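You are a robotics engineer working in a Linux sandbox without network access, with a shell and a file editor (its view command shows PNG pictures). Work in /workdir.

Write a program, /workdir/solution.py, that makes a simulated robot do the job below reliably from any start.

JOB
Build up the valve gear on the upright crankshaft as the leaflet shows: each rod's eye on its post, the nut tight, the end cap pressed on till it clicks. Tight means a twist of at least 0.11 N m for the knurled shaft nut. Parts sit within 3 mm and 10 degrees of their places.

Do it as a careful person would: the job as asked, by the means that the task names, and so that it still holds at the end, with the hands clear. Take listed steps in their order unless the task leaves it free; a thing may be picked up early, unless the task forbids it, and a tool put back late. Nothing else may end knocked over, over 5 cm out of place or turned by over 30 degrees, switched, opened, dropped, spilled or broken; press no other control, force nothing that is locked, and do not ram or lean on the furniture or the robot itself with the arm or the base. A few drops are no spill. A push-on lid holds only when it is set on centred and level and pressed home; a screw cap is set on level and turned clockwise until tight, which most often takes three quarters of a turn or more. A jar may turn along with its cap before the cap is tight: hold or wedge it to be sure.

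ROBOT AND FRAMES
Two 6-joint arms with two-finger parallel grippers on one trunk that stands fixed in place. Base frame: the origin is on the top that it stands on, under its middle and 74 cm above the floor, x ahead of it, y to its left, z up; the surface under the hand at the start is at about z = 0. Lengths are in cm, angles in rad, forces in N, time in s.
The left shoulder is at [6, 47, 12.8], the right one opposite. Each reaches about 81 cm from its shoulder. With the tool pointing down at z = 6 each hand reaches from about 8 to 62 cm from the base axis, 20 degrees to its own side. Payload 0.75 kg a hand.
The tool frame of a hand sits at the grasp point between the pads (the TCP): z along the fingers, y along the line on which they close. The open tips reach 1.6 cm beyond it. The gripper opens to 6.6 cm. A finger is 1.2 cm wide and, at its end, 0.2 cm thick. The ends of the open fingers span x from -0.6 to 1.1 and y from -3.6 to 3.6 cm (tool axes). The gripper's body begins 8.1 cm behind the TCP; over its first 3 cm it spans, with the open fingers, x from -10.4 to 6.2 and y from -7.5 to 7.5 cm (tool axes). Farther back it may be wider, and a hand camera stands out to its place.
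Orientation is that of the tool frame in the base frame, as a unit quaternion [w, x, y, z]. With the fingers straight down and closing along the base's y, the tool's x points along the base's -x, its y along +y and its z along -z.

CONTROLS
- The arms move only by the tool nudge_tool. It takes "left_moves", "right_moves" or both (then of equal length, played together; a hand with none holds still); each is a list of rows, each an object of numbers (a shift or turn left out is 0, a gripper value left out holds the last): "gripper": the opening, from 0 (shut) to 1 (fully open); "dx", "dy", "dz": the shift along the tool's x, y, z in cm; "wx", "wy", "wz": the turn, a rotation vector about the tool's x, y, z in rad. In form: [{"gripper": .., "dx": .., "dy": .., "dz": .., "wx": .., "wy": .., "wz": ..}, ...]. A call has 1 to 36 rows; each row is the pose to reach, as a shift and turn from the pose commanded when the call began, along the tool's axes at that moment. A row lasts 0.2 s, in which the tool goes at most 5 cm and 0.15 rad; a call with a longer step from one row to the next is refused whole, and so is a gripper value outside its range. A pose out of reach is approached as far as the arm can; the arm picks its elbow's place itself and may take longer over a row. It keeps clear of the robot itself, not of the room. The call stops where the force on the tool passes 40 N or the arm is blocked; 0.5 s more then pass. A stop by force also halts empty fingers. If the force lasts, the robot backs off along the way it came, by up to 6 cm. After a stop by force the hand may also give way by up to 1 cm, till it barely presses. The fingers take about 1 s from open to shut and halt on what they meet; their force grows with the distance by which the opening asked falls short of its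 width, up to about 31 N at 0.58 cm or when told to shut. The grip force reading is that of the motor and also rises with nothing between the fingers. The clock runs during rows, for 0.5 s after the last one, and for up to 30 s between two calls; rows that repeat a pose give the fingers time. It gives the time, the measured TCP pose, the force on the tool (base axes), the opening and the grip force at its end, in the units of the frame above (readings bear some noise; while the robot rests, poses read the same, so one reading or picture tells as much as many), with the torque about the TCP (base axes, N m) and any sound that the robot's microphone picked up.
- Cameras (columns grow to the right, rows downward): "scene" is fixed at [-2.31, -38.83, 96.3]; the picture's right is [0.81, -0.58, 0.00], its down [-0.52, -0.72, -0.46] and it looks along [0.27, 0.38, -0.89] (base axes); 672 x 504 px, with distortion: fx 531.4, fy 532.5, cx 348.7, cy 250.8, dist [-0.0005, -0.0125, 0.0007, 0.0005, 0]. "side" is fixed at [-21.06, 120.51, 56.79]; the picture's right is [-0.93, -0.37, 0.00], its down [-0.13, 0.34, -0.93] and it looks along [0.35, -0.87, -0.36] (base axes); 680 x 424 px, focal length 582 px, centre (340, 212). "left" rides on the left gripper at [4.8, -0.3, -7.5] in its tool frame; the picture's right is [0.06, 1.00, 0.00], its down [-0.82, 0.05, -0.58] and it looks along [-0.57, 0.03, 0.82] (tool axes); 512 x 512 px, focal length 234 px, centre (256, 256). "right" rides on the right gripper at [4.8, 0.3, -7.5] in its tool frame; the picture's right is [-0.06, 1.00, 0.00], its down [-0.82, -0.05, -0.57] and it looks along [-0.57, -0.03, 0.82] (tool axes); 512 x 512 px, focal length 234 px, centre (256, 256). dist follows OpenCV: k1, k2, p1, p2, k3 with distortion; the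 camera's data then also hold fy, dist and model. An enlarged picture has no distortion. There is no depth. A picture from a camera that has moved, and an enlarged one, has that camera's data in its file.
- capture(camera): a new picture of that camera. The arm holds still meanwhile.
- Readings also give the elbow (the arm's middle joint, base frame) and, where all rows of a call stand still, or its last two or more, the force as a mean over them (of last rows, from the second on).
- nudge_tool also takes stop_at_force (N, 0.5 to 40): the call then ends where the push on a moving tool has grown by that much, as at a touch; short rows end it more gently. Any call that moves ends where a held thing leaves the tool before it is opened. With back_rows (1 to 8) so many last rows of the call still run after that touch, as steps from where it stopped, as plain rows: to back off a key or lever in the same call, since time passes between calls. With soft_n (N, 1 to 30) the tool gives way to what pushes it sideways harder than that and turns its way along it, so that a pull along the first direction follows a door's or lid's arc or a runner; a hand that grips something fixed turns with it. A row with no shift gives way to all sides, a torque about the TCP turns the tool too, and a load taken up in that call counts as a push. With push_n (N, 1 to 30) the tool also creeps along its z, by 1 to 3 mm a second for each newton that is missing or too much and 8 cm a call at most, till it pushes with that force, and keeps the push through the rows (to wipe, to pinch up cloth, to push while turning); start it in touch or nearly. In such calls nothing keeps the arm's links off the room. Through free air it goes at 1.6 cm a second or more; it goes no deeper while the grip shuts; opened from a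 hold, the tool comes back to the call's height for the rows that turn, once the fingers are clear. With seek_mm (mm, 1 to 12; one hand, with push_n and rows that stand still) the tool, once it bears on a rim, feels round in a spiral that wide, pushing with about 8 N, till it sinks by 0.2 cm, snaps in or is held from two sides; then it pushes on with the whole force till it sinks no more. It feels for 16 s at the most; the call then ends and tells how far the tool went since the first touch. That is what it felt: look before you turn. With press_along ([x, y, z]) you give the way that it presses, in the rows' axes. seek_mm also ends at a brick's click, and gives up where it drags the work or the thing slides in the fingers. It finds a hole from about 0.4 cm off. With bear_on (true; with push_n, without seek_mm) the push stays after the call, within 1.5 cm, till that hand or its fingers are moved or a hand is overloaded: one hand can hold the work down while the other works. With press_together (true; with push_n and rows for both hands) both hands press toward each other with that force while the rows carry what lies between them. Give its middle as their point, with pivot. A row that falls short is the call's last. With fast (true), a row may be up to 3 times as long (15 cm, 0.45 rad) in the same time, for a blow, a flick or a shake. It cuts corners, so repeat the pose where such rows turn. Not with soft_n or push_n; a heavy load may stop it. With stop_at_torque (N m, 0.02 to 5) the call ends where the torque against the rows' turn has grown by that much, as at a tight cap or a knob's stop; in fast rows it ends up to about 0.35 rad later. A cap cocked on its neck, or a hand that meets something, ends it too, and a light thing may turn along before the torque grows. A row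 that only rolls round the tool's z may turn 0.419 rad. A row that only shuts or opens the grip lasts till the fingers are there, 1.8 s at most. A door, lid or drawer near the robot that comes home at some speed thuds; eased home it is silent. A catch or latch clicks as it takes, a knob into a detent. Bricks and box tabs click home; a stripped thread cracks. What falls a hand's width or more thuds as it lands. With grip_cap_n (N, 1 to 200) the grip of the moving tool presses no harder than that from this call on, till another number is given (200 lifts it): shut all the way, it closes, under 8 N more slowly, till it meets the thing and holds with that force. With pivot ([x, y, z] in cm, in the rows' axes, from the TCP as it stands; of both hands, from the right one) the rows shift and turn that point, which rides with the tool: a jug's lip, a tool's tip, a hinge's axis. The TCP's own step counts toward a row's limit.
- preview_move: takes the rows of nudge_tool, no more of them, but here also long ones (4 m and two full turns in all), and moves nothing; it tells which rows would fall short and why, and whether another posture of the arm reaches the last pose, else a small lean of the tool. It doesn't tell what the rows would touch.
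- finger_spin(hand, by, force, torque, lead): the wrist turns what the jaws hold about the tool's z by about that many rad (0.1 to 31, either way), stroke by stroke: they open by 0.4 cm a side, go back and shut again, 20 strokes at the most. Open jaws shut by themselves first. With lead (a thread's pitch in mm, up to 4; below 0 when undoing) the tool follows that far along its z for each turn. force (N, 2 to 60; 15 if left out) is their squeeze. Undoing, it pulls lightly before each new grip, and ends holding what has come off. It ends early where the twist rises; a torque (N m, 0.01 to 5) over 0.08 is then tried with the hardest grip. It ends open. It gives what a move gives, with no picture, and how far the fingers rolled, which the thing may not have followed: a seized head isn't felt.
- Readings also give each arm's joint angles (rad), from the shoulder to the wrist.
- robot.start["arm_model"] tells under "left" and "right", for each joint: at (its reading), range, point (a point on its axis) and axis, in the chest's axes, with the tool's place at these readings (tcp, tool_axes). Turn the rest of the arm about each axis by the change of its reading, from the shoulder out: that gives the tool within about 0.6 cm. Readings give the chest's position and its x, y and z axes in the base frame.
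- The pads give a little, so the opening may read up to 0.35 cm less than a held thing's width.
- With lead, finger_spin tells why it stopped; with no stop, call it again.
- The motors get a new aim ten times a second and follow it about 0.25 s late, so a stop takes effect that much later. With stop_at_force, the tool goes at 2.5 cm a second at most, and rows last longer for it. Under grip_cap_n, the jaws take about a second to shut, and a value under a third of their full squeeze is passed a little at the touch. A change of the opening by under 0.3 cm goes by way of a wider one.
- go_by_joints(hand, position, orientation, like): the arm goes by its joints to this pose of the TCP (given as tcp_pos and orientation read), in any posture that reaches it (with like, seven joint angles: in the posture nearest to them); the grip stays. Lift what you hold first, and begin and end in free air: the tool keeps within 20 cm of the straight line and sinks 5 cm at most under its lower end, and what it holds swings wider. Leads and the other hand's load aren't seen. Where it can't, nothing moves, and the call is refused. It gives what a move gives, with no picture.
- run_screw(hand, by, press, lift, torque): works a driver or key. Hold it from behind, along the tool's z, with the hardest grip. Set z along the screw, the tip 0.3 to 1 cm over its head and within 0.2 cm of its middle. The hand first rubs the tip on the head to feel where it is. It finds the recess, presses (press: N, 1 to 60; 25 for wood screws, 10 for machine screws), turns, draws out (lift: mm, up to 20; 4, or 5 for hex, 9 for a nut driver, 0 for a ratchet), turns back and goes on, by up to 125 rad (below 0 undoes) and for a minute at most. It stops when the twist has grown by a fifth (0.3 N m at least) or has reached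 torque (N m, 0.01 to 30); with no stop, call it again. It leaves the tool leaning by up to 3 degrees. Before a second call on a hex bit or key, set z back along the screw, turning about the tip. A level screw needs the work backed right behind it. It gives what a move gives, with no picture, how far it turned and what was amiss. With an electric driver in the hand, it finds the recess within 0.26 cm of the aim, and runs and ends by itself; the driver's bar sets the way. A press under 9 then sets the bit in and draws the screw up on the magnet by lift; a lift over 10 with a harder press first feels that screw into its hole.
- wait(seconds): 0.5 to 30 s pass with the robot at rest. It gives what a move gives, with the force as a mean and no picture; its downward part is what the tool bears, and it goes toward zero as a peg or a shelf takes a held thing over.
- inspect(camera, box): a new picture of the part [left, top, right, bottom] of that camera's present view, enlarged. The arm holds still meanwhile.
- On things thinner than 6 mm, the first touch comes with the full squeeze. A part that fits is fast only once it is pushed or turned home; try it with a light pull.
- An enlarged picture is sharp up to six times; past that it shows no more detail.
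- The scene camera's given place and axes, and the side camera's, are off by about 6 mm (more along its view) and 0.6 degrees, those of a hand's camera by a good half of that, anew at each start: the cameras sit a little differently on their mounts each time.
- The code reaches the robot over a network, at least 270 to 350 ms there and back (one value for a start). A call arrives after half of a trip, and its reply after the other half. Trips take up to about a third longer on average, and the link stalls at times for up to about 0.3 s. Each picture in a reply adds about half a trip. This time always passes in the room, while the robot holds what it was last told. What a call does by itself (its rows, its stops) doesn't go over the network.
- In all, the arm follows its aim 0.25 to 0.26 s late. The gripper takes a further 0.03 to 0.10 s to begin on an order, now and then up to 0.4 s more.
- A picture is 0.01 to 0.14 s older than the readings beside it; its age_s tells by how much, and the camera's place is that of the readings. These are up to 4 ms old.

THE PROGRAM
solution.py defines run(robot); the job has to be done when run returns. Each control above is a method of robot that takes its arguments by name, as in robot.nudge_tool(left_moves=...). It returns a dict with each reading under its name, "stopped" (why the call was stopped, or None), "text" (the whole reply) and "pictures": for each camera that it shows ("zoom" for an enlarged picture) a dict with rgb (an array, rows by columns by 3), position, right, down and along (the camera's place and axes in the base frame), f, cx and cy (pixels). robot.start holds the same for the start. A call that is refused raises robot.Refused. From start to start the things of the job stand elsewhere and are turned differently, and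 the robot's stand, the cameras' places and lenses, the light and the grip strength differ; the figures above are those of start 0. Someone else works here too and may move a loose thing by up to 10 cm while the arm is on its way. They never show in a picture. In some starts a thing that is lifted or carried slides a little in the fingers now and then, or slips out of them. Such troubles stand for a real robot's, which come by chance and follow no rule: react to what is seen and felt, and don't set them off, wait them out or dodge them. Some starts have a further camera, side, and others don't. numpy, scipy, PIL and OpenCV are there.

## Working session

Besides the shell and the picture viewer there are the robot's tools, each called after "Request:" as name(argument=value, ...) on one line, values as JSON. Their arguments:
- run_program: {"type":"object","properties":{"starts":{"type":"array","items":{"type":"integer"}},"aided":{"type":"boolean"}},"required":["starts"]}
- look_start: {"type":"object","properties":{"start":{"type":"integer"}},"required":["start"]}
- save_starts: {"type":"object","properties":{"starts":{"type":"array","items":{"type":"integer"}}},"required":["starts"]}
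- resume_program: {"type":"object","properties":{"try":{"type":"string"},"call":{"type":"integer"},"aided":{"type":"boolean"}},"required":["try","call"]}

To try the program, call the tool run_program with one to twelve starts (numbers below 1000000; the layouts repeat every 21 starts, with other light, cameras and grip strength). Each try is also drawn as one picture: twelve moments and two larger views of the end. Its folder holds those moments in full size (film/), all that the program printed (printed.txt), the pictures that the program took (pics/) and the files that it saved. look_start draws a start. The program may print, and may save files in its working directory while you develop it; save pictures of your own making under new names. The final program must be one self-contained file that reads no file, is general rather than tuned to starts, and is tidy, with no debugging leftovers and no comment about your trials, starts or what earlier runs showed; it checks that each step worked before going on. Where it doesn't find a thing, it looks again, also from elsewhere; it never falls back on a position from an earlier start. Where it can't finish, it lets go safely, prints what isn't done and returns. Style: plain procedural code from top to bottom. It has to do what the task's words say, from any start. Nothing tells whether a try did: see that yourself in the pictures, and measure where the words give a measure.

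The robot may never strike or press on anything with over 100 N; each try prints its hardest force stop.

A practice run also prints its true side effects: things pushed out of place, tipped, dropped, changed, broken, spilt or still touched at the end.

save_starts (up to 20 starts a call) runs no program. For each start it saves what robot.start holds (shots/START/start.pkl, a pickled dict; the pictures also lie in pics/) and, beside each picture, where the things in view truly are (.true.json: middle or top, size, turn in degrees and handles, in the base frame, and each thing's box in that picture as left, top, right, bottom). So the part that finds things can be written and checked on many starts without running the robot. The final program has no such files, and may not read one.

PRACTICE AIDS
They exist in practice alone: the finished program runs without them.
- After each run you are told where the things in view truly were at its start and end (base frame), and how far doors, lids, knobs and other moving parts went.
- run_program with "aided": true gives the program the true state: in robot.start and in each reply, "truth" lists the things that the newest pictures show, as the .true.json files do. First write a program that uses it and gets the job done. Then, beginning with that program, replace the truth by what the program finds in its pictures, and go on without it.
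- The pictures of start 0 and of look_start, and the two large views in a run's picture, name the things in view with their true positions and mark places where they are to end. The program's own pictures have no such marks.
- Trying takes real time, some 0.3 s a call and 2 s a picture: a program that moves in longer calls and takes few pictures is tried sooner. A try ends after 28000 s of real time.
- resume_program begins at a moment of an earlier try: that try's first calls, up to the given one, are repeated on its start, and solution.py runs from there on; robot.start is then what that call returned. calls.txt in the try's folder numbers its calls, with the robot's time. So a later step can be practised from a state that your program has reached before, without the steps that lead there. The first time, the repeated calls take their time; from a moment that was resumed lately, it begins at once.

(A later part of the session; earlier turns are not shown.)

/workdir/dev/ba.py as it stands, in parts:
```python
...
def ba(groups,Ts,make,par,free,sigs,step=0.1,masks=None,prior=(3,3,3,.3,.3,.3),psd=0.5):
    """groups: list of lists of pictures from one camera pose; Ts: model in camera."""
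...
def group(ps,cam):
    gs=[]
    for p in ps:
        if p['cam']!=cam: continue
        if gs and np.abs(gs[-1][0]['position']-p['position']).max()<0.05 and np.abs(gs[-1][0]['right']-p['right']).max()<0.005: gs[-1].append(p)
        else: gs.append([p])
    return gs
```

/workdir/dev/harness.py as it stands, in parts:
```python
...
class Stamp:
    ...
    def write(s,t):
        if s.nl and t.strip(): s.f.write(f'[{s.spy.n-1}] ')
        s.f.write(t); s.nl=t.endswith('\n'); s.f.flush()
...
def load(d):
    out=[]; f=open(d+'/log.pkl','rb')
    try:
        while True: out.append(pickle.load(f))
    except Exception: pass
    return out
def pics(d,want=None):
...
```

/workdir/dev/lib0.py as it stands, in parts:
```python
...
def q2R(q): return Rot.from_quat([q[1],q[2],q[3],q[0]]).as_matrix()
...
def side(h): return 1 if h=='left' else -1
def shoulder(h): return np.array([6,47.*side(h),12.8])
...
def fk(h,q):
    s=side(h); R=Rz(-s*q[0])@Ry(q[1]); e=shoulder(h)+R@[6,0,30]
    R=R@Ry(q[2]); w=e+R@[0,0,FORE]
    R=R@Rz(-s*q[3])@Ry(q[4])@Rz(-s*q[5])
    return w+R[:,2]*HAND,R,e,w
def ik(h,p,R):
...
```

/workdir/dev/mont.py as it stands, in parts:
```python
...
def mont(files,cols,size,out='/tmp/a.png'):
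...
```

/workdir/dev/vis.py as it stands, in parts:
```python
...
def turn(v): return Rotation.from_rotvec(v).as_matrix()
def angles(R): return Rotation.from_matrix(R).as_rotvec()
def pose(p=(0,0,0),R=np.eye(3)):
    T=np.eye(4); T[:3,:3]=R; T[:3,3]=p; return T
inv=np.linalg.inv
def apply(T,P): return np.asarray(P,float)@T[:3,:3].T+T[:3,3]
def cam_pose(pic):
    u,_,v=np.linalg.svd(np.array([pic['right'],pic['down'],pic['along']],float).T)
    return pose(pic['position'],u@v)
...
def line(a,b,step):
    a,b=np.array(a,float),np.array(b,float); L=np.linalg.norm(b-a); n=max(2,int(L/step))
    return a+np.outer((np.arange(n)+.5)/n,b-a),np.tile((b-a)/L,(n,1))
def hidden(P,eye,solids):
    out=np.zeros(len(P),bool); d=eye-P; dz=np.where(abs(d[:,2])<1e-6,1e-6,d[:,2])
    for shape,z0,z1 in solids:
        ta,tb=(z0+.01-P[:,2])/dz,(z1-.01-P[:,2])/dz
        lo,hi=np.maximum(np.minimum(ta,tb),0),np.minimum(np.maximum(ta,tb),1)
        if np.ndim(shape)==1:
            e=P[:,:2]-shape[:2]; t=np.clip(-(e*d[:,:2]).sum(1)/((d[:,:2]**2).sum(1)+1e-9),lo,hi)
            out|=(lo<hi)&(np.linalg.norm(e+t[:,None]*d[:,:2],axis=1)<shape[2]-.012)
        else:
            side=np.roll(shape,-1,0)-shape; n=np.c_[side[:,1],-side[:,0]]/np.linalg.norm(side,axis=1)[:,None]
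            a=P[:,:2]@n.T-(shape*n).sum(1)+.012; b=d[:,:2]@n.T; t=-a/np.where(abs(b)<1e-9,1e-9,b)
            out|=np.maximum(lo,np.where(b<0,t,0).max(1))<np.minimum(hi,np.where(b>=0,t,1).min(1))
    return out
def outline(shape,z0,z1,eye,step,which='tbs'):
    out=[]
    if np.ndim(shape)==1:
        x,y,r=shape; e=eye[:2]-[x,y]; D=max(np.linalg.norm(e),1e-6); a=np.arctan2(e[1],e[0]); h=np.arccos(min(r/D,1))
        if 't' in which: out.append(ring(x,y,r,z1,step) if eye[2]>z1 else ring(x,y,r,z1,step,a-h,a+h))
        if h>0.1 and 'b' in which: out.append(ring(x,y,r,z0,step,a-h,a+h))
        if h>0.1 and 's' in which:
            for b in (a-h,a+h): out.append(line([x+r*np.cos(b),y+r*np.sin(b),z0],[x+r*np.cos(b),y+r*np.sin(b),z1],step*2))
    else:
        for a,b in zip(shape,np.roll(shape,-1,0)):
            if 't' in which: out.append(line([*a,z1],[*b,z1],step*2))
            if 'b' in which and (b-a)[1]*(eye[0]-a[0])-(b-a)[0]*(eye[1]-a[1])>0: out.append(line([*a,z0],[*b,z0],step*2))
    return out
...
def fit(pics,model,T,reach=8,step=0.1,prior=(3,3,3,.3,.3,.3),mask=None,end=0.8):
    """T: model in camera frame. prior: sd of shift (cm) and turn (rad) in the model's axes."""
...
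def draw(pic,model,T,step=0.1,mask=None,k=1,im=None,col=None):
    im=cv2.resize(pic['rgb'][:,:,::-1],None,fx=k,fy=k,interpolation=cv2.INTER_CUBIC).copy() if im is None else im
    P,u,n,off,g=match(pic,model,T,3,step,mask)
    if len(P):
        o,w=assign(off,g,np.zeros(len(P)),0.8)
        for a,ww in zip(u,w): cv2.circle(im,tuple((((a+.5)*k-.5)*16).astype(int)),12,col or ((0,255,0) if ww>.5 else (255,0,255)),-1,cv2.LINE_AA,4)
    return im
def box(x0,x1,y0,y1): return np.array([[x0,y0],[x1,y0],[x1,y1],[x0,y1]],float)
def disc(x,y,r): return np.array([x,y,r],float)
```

View /tmp/a.png

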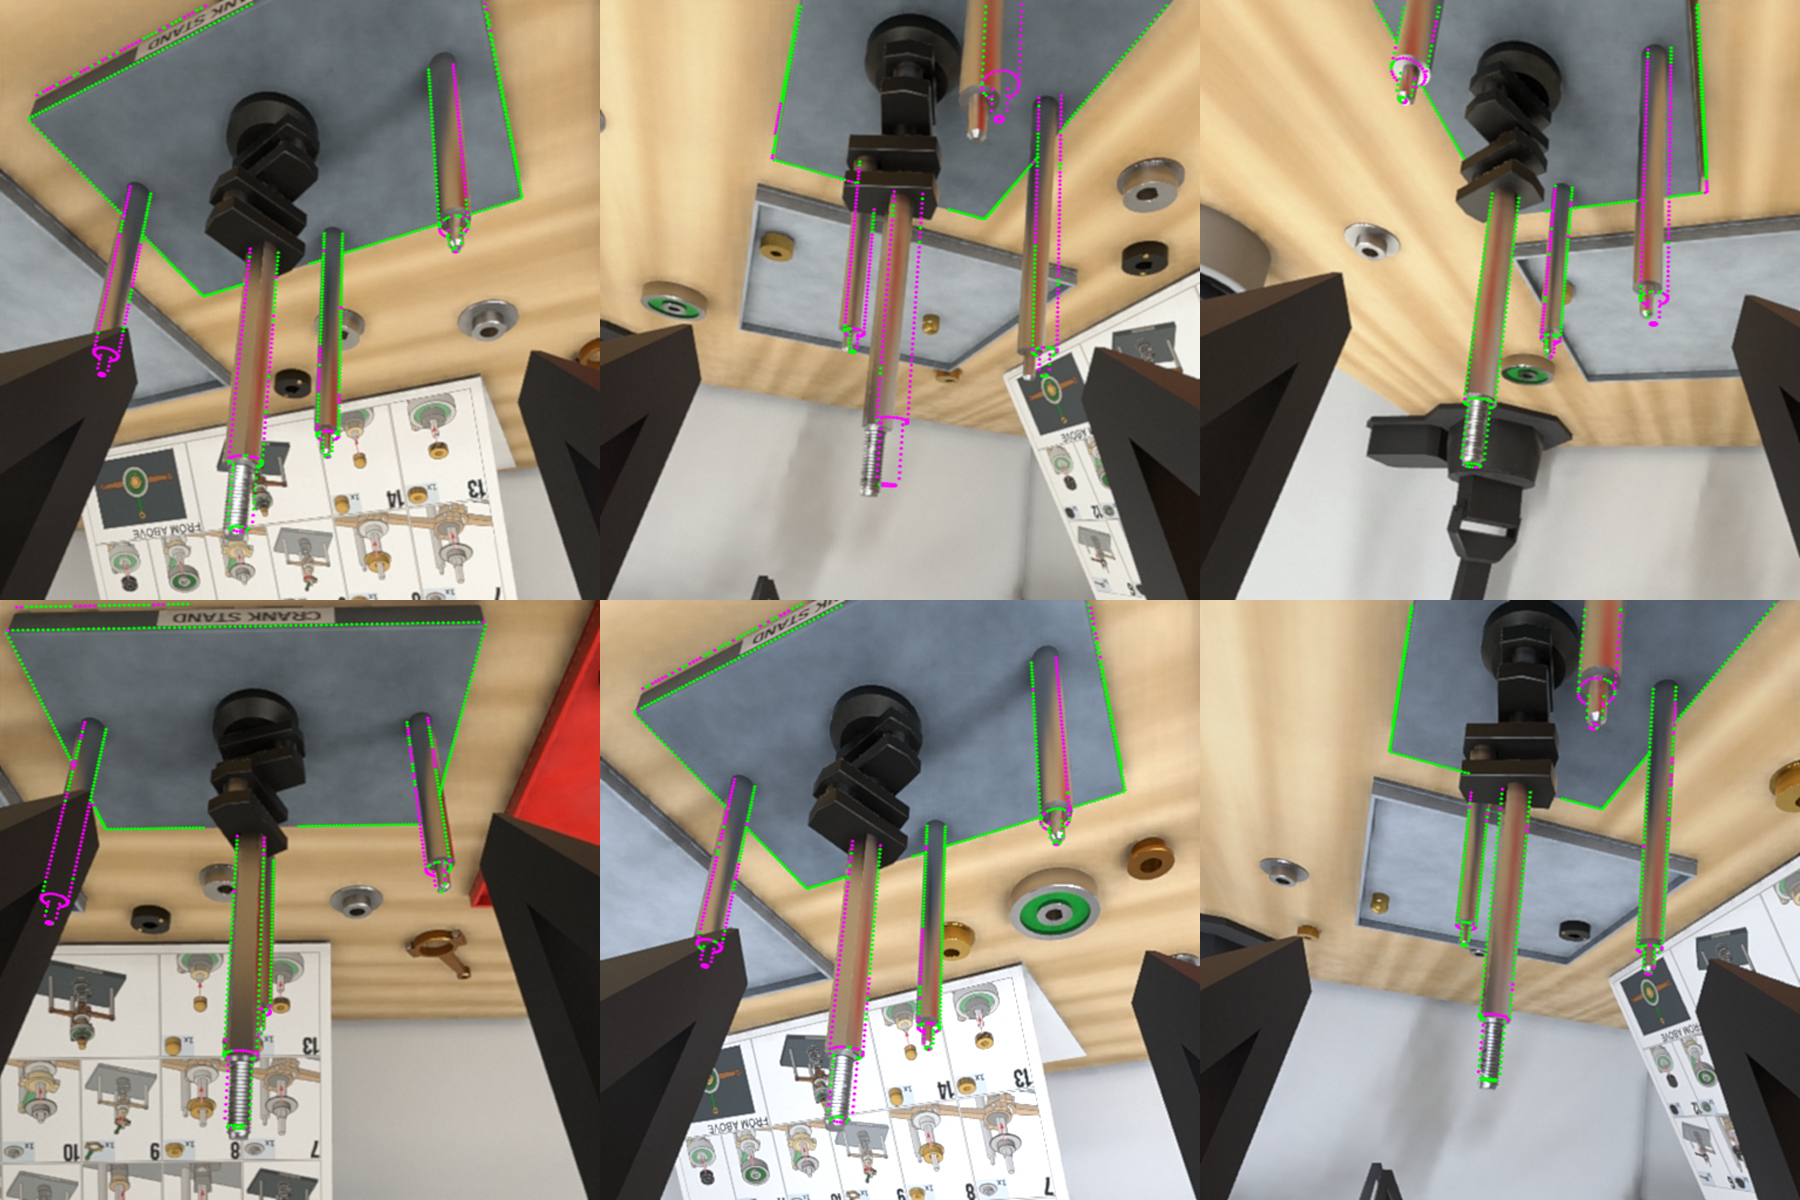

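```bash
cd /workdir; python3 - <<'E'
s=open('dev/vis.py').read()
a=s.index("        for a,b in zip(shape,np.roll(shape,-1,0)):"); b=s.index("    return out\ndef edges")
s=s[:a]+'''        side=np.roll(shape,-1,0)-shape; L=np.linalg.norm(side,axis=1); ends=np.cumsum(L)
        n=max(8,int(ends[-1]/step/1.5)); at=(np.arange(n)+.5)/n*ends[-1]; i=np.searchsorted(ends,at)
        Q=shape[i]+side[i]*(1-(ends[i]-at)/L[i])[:,None]; D=np.c_[side[i]/L[i,None],np.zeros(n)]
        front=side[:,1]*(eye[0]-shape[:,0])-side[:,0]*(eye[1]-shape[:,1])>0
        if 't' in which: out.append((np.c_[Q,np.full(n,z1)],D))
        if 'b' in which: out.append((np.c_[Q,np.full(n,z0)][front[i]],D[front[i]]))
        if 's' in which: out+=[line([*a,z0],[*a,z1],step*2) for a in shape[front!=np.roll(front,1)]]
'''+s[b:]
s+='''
def dee(x,y,r,flat,way=np.pi):
    h=np.arccos(flat/r); a=way+np.linspace(h,2*np.pi-h,36)
    return np.c_[x+r*np.cos(a),y+r*np.sin(a)]
'''
open('dev/vis.py','w').write(s)
E
cat > /tmp/t4.py <<'E'
import sys; sys.path.insert(0,'/workdir/dev')
from ba import *; import harness,pickle; from mont import mont
np.set_printoptions(precision=2,suppress=True,linewidth=200)
def make(p):
    x=p['sx']; S=[(box(-p['hx'],p['hx'],-9.5,9.5),p['pb'],p['pt'],'tb'),(disc(x,0,1.9),p['pt'],p['wz']-.01,''),
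      (dee(x,0,p['sr'],p['fl']),p['wz'],p['sh'],'ts'),(disc(x,0,p['tr']),p['sh'],p['tz'],'s'),(disc(x,0,p['cr']),p['tz'],19.7,'t')]
    for k,(a,b) in dict(L=(p['Lx'],p['Ly']),R=(p['Rx'],p['Ry']),B=(p['Bx'],p['By'])).items():
        S+=[(disc(a,b,p['pr']),p['pt'],p[k+'z'],'ts'),(disc(a,b,p['qr']),p[k+'z'],p[k+'z']+p['ql'],'s'),(disc(a,b,p['qt']),p[k+'z']+p['ql'],p[k+'z']+p['ql']+p['qc'],'t')]
    return dict(solids=S)
Ts,par=pickle.load(open('/tmp/ba0.pkl','rb')); par.update(fl=.45,Lx=-1.5,Rx=-1.5,By=0,pb=.4)
gs=[]; runs=[]
for run,cam,y in (('007_start0','left',9.5),('007_start5','left',9.5),('007_start10','right',-10.5)):
    new=[g for g in group(harness.pics('/workdir/runs/'+run)[4:],cam) if not g[0]['zoom']]; gs+=new; runs+=[run]*len(new)
m=make(par)
for i,g in enumerate(gs):
    T=fit(g[:1],m,Ts[i],reach=10,step=.2)[0]; Ts[i]=fit(g,m,T,reach=6,step=.15)[0]
free=[k for k in par if k not in('wz',)]
par,Ts=ba(gs,Ts,make,par,free,[4,3,2,2],step=.12)
m=make(par)
for i,g in enumerate(gs):
    T=fit(g[:1],m,Ts[i],reach=10,step=.2)[0]; Ts[i]=fit(g,m,T,reach=6,step=.15)[0]
par,Ts=ba(gs,Ts,make,par,free,[2,1.5,1,1,1,.8,.8],step=.12)
pickle.dump((Ts,par),open('/tmp/ba1.pkl','wb'))
ims=[draw(gs[i][k],make(par),Ts[i]) for i,k in ((16,1),(29,1),(29,2),(31,1),(33,1),(28,2))]
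mont(ims,3,600)
E
time python3 /tmp/t4.py
```

```text
score 0.851 sx=-1.497(0.003) hx=6.290(0.001) pb=0.548(0.011) pt=1.636(0.006) sr=0.585(0.001) sh=17.472(0.004) tr=0.381(0.001) tz=19.550(0.500) cr=0.358(0.002) Ly=7.598(0.003) Ry=-7.576(0.003) Bx=4.716(0.003) pr=0.526(0.001) qr=0.204(0.002) ql=0.880(0.354) qt=0.118(0.002) qc=0.180(0.354) Lz=9.877(0.006) Rz=11.032(0.006) Bz=13.432(0.005) fl=0.449(0.002) Lx=-1.509(0.003) Rx=-1.505(0.003) By=0.000(0.002)
score 0.795 sx=-1.489(0.001) hx=6.296(0.001) pb=0.457(0.005) pt=1.598(0.002) sr=0.596(0.000) sh=17.493(0.002) tr=0.394(0.001) tz=19.550(0.500) cr=0.395(0.001) Ly=7.615(0.001) Ry=-7.616(0.001) Bx=4.725(0.001) pr=0.539(0.000) qr=0.238(0.001) ql=0.946(0.354) qt=0.125(0.001) qc=0.246(0.354) Lz=9.754(0.002) Rz=10.948(0.002) Bz=13.276(0.002) fl=0.459(0.001) Lx=-1.492(0.001) Rx=-1.491(0.001) By=-0.002(0.001)
real	0m50.656s
user	0m49.812s
sys	0m1.016s
```

View /tmp/a.png

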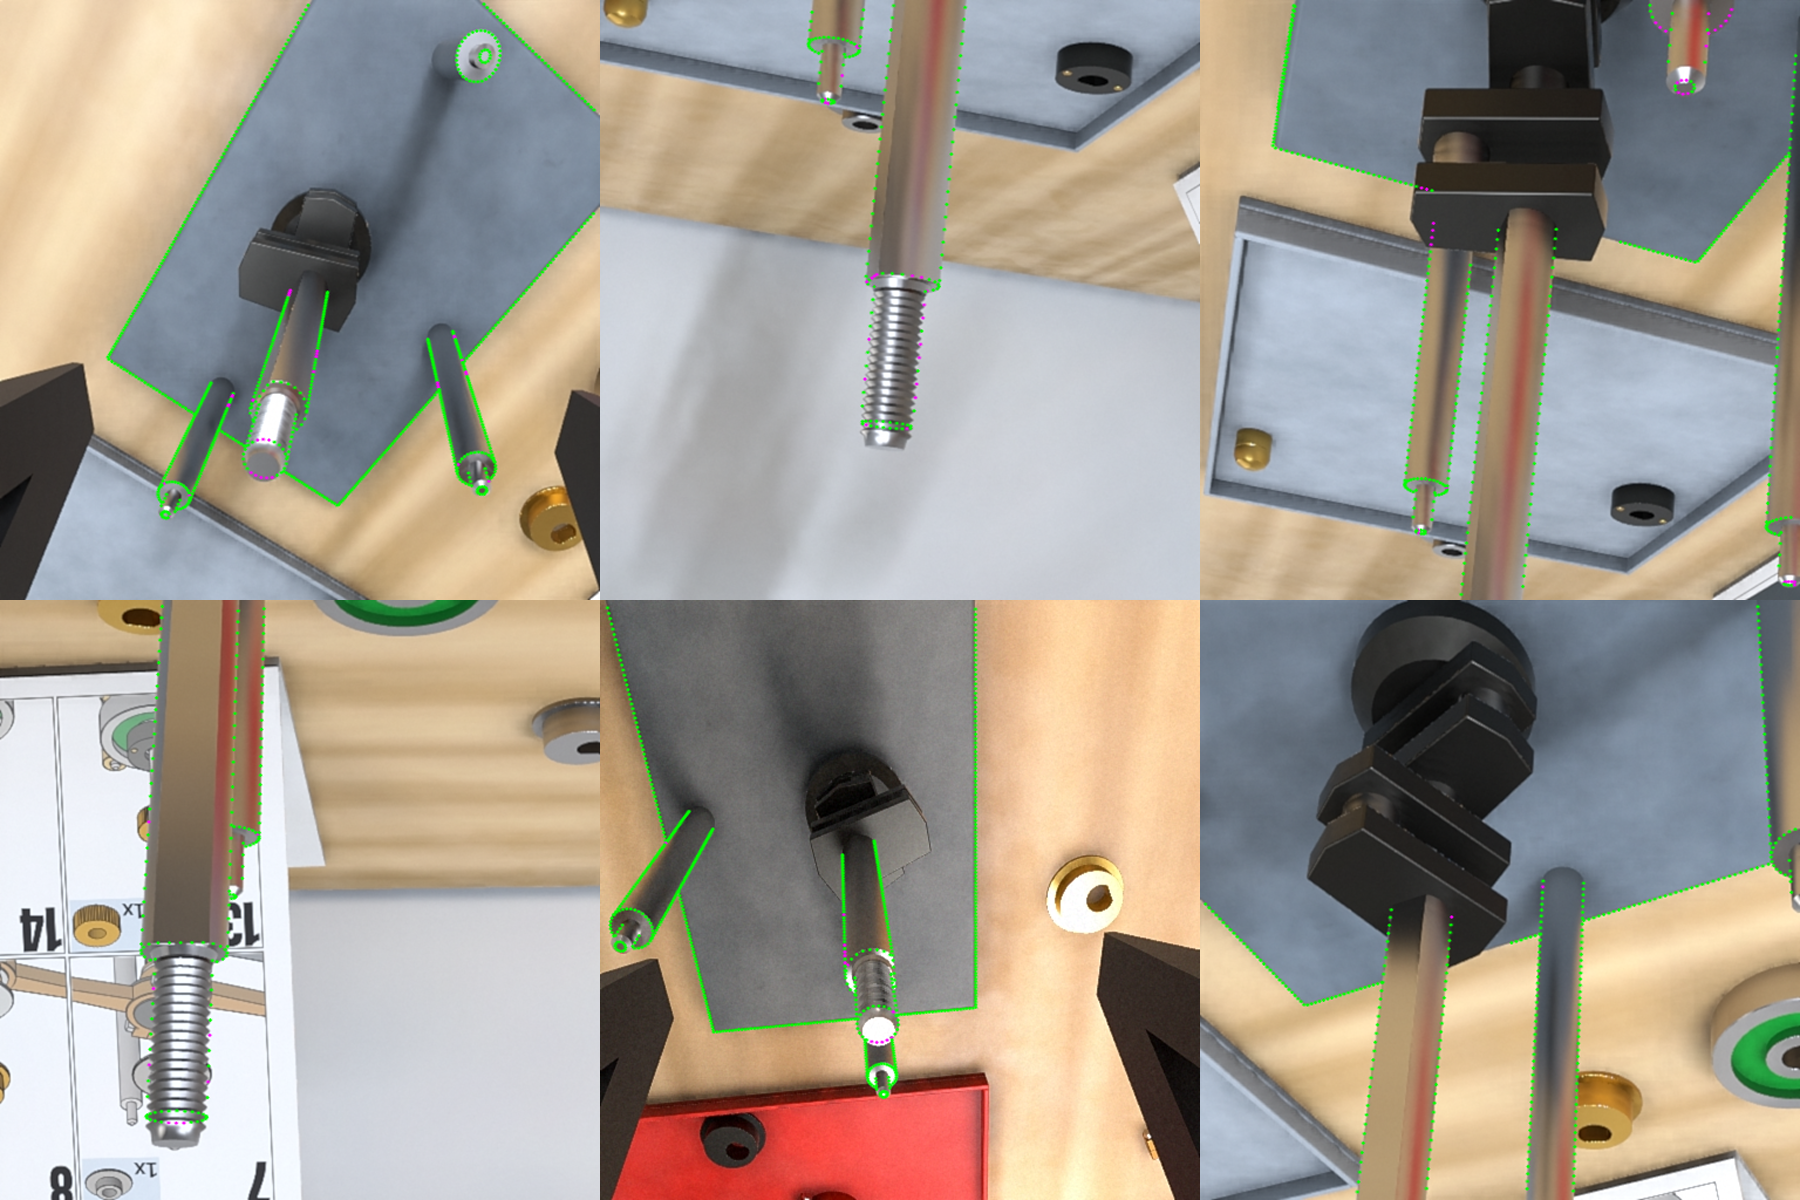

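```bash
cd /workdir; cat > /tmp/t5.py <<'E'
import sys; sys.path.insert(0,'/workdir/dev')
from ba import *; import harness,pickle; from mont import mont
np.set_printoptions(precision=2,suppress=True,linewidth=200)
def make(p):
    x=-1.5; S=[(box(-p['hx'],p['hx'],-9.5,9.5),p['pb'],1.2,'tb'),(disc(x,0,p['br']),1.2,p['bz'],'b'),(disc(x,0,1.9),p['bz'],p['wz']-.01,''),
      (dee(x,0,p['sr'],p['fl']),p['wz'],p['sh'],'ts'),(disc(x,0,p['tr']),p['sh'],19.5,'s'),(disc(x,0,p['cr']),19.5,p['tz'],'t')]
    for k,(a,b) in dict(L=(x,p['Ly']),R=(x,p['Ry']),B=(p['Bx'],0)).items():
        S+=[(disc(a,b,p['pr']),1.2,p[k+'z'],'ts'),(disc(a,b,p['qr']),p[k+'z'],p[k+'z']+1.0,'s'),(disc(a,b,p['qt']),p[k+'z']+1.0,p[k+'z']+p['ql'],'t')]
    return dict(solids=S)
Ts,par=pickle.load(open('/tmp/ba1.pkl','rb'))
Ts=[T@pose([0.01,0,0.4]) for T in Ts]
par=dict(hx=6.3,pb=0.05,br=2.0,bz=2.0,wz=7.6,sr=.6,fl=.46,sh=17.1,tr=.4,cr=.29,tz=19.7,Ly=7.6,Ry=-7.6,Bx=4.72,pr=.54,qr=.24,qt=.125,ql=1.2,Lz=9.35,Rz=10.55,Bz=12.88)
gs=[]; runs=[]
for run,cam,y in (('007_start0','left',9.5),('007_start5','left',9.5),('007_start10','right',-10.5)):
    new=[g for g in group(harness.pics('/workdir/runs/'+run)[4:],cam)]; gs+=new; runs+=[(run,y)]*len(new)
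wide=[g for g in gs if not g[0]['zoom']]
free=[k for k in par if k not in('wz','bz')]
par,Ts=ba(wide,Ts,make,par,free,[2.5,1.5,1,1,.8,.8],step=.12)
m=make(par); it=iter(Ts); out=[]
for g,(run,y) in zip(gs,runs):
    S=pose([30.5,y,0])
    if g[0]['zoom']:
        T=inv(E@cam_pose(g[0]))@S; T,s,cov=fit(g,m,T,reach=12,step=.12)
    else: T,s,cov=fit(g,m,next(it),reach=2,step=.12)
    C=S@inv(T); E=C@inv(cam_pose(g[0])); out.append((run,g[0]['n'],g[0]['cam'],g[0]['read'],cam_pose(g[0]),C,s))
    tcp=np.array(g[0]['read'][g[0]['cam']+'_tcp_pos'])
    print(run[-2:],g[0]['n'],'%.2f'%s,'tcp',tcp-[29,y,0],'err',apply(E,tcp)-tcp,np.degrees(angles(E[:3,:3])),'q6 %.1f'%g[0]['read'][g[0]['cam']+'_joint angles'][6]) if run!='007_start5' else 0
pickle.dump(out,open('/tmp/camerr.pkl','wb'))
E
time python3 /tmp/t5.py
```

```text
score 0.800 hx=6.297(0.001) pb=0.029(0.004) br=1.949(0.001) sr=0.596(0.000) fl=0.458(0.001) sh=17.074(0.002) tr=0.395(0.001) cr=0.298(0.001) tz=19.616(0.002) Ly=7.621(0.001) Ry=-7.618(0.001) Bx=4.717(0.001) pr=0.539(0.000) qr=0.239(0.001) qt=0.125(0.001) ql=1.213(0.002) Lz=9.324(0.003) Rz=10.532(0.002) Bz=12.863(0.002)
t0 5 0.79 tcp [-0.09  1.38 22.91] err [ 0.26  0.59 -0.16] [0.69 2.35 0.81] q6 0.0
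t0 8 0.78 tcp [-0.01  1.19 22.87] err [ 0.28  0.46 -0.17] [0.57 2.23 0.82] q6 -0.6
t0 11 0.80 tcp [-0.04  1.14 22.88] err [ 0.18  0.27 -0.2 ] [0.38 2.21 0.83] q6 -1.3
t0 14 0.81 tcp [-0.02  1.12 22.88] err [-0.01  0.22 -0.16] [0.16 2.37 0.85] q6 -2.1
t0 17 0.80 tcp [ 0.    1.1  22.88] err [ 0.17  0.29 -0.19] [0.36 2.22 0.82] q6 -1.3
t0 20 0.79 tcp [ 0.    1.07 22.87] err [ 0.28  0.47 -0.19] [0.57 2.22 0.82] q6 -0.6
t0 23 0.79 tcp [-0.05  1.08 22.85] err [ 0.26  0.6  -0.16] [0.7  2.37 0.81] q6 0.0
t0 26 0.80 tcp [ 0.01  1.01 22.8 ] err [ 0.03  0.78 -0.15] [0.71 2.64 0.85] q6 1.0
t0 29 0.79 tcp [ 0.01  1.   22.8 ] err [-0.16  0.74 -0.14] [0.5  2.81 0.86] q6 1.8
t0 32 0.81 tcp [ 0.02  1.   22.81] err [-0.27  0.55 -0.15] [0.27 2.77 0.82] q6 2.6
t0 35 0.79 tcp [-0.02  1.05 22.83] err [ 0.04  0.78 -0.14] [0.69 2.65 0.84] q6 1.0
t0 38 0.79 tcp [-0.01  1.03 22.84] err [ 0.26  0.61 -0.16] [0.7  2.39 0.81] q6 0.0
t0 41 0.79 tcp [ 2.    1.19 22.77] err [ 0.26  0.58 -0.16] [0.58 2.37 0.77] q6 -0.0
t0 43 0.80 tcp [ 0.18  0.78 21.95] err [ 0.25  0.62 -0.15] [0.7  2.39 0.83] q6 0.0
t0 45 0.80 tcp [-1.72  0.79 22.06] err [ 0.24  0.61 -0.19] [0.83 2.35 0.86] q6 0.0
t0 47 0.79 tcp [-0.04  1.13 22.74] err [ 0.25  0.59 -0.17] [0.72 2.37 0.81] q6 0.0
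t0 49 0.79 tcp [ 0.16  2.83 22.21] err [ 0.23  0.61 -0.19] [0.58 2.4  0.87] q6 -0.0
t0 51 0.80 tcp [-0.08  1.21 22.78] err [ 0.26  0.62 -0.17] [0.7  2.37 0.82] q6 0.0
t0 53 0.80 tcp [-0.09 -0.81 22.83] err [ 0.28  0.63 -0.18] [0.8  2.36 0.74] q6 0.0
t0 55 0.80 tcp [ 0.12  0.88 22.21] err [ 0.27  0.6  -0.17] [0.71 2.38 0.83] q6 0.0
t0 57 0.80 tcp [ 0.08  0.97 23.61] err [ 0.26  0.6  -0.14] [0.72 2.35 0.74] q6 0.0
t0 59 0.80 tcp [ 0.07  0.93 22.27] err [ 0.28  0.63 -0.17] [0.72 2.4  0.81] q6 0.0
t0 61 0.78 tcp [-0.03  1.01 17.23] err [ 0.24  0.7  -0.19] [0.69 2.33 1.2 ] q6 0.0
t0 63 0.80 tcp [ 0.04  0.99 22.16] err [ 0.26  0.63 -0.19] [0.72 2.38 0.83] q6 0.0
t0 67 0.79 tcp [-7.98  6.03 21.73] err [ 0.41  1.15 -0.71] [1.47 2.05 2.01] q6 1.0
t0 74 0.79 tcp [-3.1  12.14 19.86] err [0.47 0.24 0.01] [-0.95  2.4   1.05] q6 -1.1
t0 81 0.79 tcp [ 6.12 11.11 20.81] err [0.43 0.01 0.36] [-1.3   2.17  0.88] q6 -1.6
t0 88 0.76 tcp [-12.16   1.03  18.81] err [ 0.33  1.29 -0.63] [1.94 1.79 2.26] q6 1.5
10 5 0.83 tcp [ 0.12 -1.21 22.7 ] err [-0.17 -0.33  1.08] [1.52 3.28 0.06] q6 -0.0
10 8 0.84 tcp [ 0.13 -1.11 22.74] err [-0.25 -0.44  1.1 ] [1.61 3.34 0.01] q6 -0.6
10 11 0.83 tcp [ 0.08 -1.07 22.76] err [-0.19 -0.61  1.1 ] [ 1.65  3.52 -0.01] q6 -1.3
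10 14 0.83 tcp [ 0.1  -1.07 22.78] err [-0.01 -0.67  1.06] [ 1.57  3.71 -0.01] q6 -2.1
10 17 0.83 tcp [ 0.05 -1.09 22.88] err [-0.17 -0.59  1.1 ] [1.65 3.51 0.01] q6 -1.3
10 20 0.83 tcp [ 0.06 -1.06 22.87] err [-0.23 -0.43  1.11] [1.61 3.35 0.04] q6 -0.6
10 23 0.83 tcp [ 0.06 -1.04 22.85] err [-0.17 -0.32  1.1 ] [1.5  3.26 0.05] q6 -0.0
10 26 0.82 tcp [ 0.06 -1.01 22.83] err [ 0.   -0.24  1.09] [1.27 3.27 0.05] q6 1.0
10 29 0.80 tcp [ 0.06 -0.99 22.82] err [ 0.16 -0.3   1.05] [1.17 3.44 0.04] q6 1.8
10 32 0.81 tcp [ 0.   -0.99 22.75] err [ 0.24 -0.45  1.08] [1.21 3.67 0.04] q6 2.6
10 35 0.82 tcp [ 0.   -1.01 22.76] err [-0.02 -0.2   1.1 ] [1.26 3.29 0.05] q6 1.0
10 38 0.83 tcp [ 0.   -0.99 22.78] err [-0.18 -0.33  1.09] [1.51 3.27 0.08] q6 -0.0
10 41 0.84 tcp [ 2.   -1.23 22.85] err [-0.16 -0.33  1.09] [1.64 3.22 0.1 ] q6 -0.0
10 43 0.84 tcp [ 0.5  -0.85 22.38] err [-0.15 -0.33  1.09] [1.56 3.28 0.03] q6 -0.0
10 45 0.83 tcp [-1.56 -0.79 22.44] err [-0.19 -0.33  1.08] [ 1.4   3.32 -0.  ] q6 0.0
10 47 0.83 tcp [ 0.1  -1.3  22.74] err [-0.18 -0.3   1.08] [1.51 3.26 0.02] q6 -0.0
10 49 0.82 tcp [-0.08  0.74 22.66] err [-0.15 -0.35  1.09] [1.45 3.28 0.1 ] q6 0.0
10 51 0.83 tcp [ 0.18 -0.71 22.32] err [-0.14 -0.31  1.09] [1.52 3.3  0.02] q6 -0.0
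10 53 0.83 tcp [ 0.15 -2.64 22.26] err [-0.2  -0.27  1.05] [ 1.63  3.26 -0.08] q6 -0.0
10 55 0.84 tcp [-0.02 -1.3  22.86] err [-0.19 -0.3   1.07] [1.53 3.26 0.05] q6 -0.0
10 57 0.83 tcp [ 0.03 -1.2  24.31] err [-0.17 -0.32  1.06] [1.52 3.26 0.2 ] q6 -0.0
10 59 0.83 tcp [ 0.04 -1.06 22.86] err [-0.18 -0.35  1.07] [1.53 3.28 0.04] q6 -0.0
10 61 0.81 tcp [ 0.03 -1.16 17.84] err [-0.2  -0.27  1.05] [ 1.55  3.23 -0.46] q6 -0.0
10 63 0.83 tcp [-0.04 -1.24 22.24] err [-0.17 -0.3   1.07] [ 1.54  3.3  -0.01] q6 -0.0
10 67 0.83 tcp [-8.11 -6.01 21.71] err [-0.39 -0.89  0.32] [-0.09  3.04 -1.43] q6 1.0
10 74 0.65 tcp [ -2.84 -12.08  20.1 ] err [0.27 0.48 1.03] [-0.99  2.59 -0.38] q6 -1.1
10 81 0.83 tcp [  6.15 -11.17  20.79] err [ 0.28 -0.67  1.44] [ 3.43  1.82 -0.4 ] q6 -1.6
10 88 0.79 tcp [-12.28  -0.89  19.01] err [-0.28 -0.75  0.45] [-0.83  3.17 -1.59] q6 1.5
real	0m27.749s
user	0m26.670s
sys	0m1.039s
```

```bash
cd /workdir; cat > /tmp/t6.py <<'E'
import sys; sys.path.insert(0,'/workdir/dev')
from vis import *; import pickle
from lib0 import fk,ik,q2R,q6,side,shoulder
from scipy.optimize import least_squares
np.set_printoptions(precision=2,suppress=True,linewidth=200)
out=pickle.load(open('/tmp/camerr.pkl','rb'))
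for run in sorted({o[0] for o in out}):
    O=[o for o in out if o[0]==run and o[6]>.7]; h=O[0][2]
    Tt=[pose(o[3][h+'_tcp_pos'],q2R(o[3][h+'_orientation'])) for o in O]
    M=[inv(t)@o[4] for t,o in zip(Tt,O)]
    Mp=np.mean([m[:3,3] for m in M],0); MR=Rotation.from_matrix([m[:3,:3] for m in M]).mean().as_matrix()
    print(run,'mount',Mp,np.round(MR,4).tolist())
    def F(q): p,R,e,w=fk(h,q); return pose(p,R)
    def tor(q):
        p,R,e,w=fk(h,q); s=shoulder(h); u=np.array([np.cos(-side(h)*q[0]),np.sin(-side(h)*q[0]),0]); g=w+R[:,2]*9
        r=lambda x:(x-s)@u
        t2=(0.9*(r(g)-r(e))+0.9*(r(w)-r(e))*.55)/100*9.8; t1=t2+(1.8*r(e)+.8*r(e)*.7)/100*9.8
        return np.array([0,t1,t2,0,0,0])
    for mode in (0,1):
        def res(x):
            r=[]
            for o,t in zip(O,Tt):
                q=ik(h,t[:3,3],t[:3,:3]); D=F(q+x[:6]+mode*tor(q)*np.r_[0,x[12:14],0,0,0])@inv(F(q))
                C=D@o[4]@pose(x[6:9],turn(x[9:12])); e=inv(o[5])@C
                r+=[e[:3,3]*10,np.degrees(angles(e[:3,:3]))*5]
            return np.concatenate(r+[x[:6]/.03*.3,x[6:9]/.4*.3,x[9:12]/.007*.3,x[12:]/.01*.3])
        s=least_squares(res,np.zeros(14)); r=s.fun[:-14].reshape(-1,6)
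        print('  dq deg',np.degrees(s.x[:6]),'cam',s.x[6:9],np.degrees(s.x[9:12]),'sag mrad/Nm',s.x[12:]*1000,'rms mm',r[:,:3].std(0),'deg',r[:,3:].std(0)/5,'max',abs(r).max())
E
python3 /tmp/t6.py
```

```text
007_start0 mount [ 4.81 -0.26 -7.36] [[0.0586, -0.8169, -0.5738], [0.9983, 0.0484, 0.033], [0.0008, -0.5748, 0.8183]]
  dq deg [-1.2   0.31  0.11  1.91  1.35 -0.36] cam [ 0.27  0.13 -0.02] [0.09 0.34 0.01] sag mrad/Nm [0. 0.] rms mm [0.82 0.54 0.43] deg [0.06 0.05 0.1 ] max 2.1602392327211817
  dq deg [-1.2   0.61  1.02  1.91  1.33 -0.35] cam [ 0.27  0.14 -0.02] [0.09 0.33 0.02] sag mrad/Nm [-0.78 -3.84] rms mm [0.83 0.53 0.34] deg [0.08 0.05 0.08] max 2.517533622859389
007_start10 mount [ 4.85  0.33 -7.36] [[-0.0599, -0.8171, -0.5734], [0.9982, -0.0487, -0.035], [0.0007, -0.5745, 0.8185]]
  dq deg [-1.91 -0.26  0.1   3.57  0.98 -1.74] cam [ 0.2   0.47 -0.73] [-0.21 -0.05  0.08] sag mrad/Nm [0. 0.] rms mm [0.64 0.31 0.22] deg [0.05 0.13 0.17] max 2.810709814222092
  dq deg [-1.92 -0.58  1.34  3.58  0.96 -1.73] cam [ 0.2   0.48 -0.74] [-0.22 -0.05  0.05] sag mrad/Nm [ 0.81 -5.19] rms mm [0.63 0.32 0.25] deg [0.03 0.13 0.16] max 3.072702087696369
007_start5 mount [ 4.8  -0.3  -7.37] [[0.0594, -0.8171, -0.5734], [0.9982, 0.0483, 0.0345], [-0.0005, -0.5744, 0.8186]]
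  dq deg [-1.81  0.11 -0.44  2.53  2.21 -1.98] cam [ 0.11 -0.19  0.17] [-0.54 -0.08 -0.34] sag mrad/Nm [0. 0.] rms mm [1.05 0.59 0.44] deg [0.08 0.2  0.27] max 3.51824944859725
  dq deg [-1.81  0.38 -1.06  2.53  2.24 -1.98] cam [ 0.11 -0.2   0.18] [-0.54 -0.08 -0.33] sag mrad/Nm [-0.69  2.5 ] rms mm [1.05 0.51 0.37] deg [0.09 0.2  0.27] max 3.5370123431571567
```

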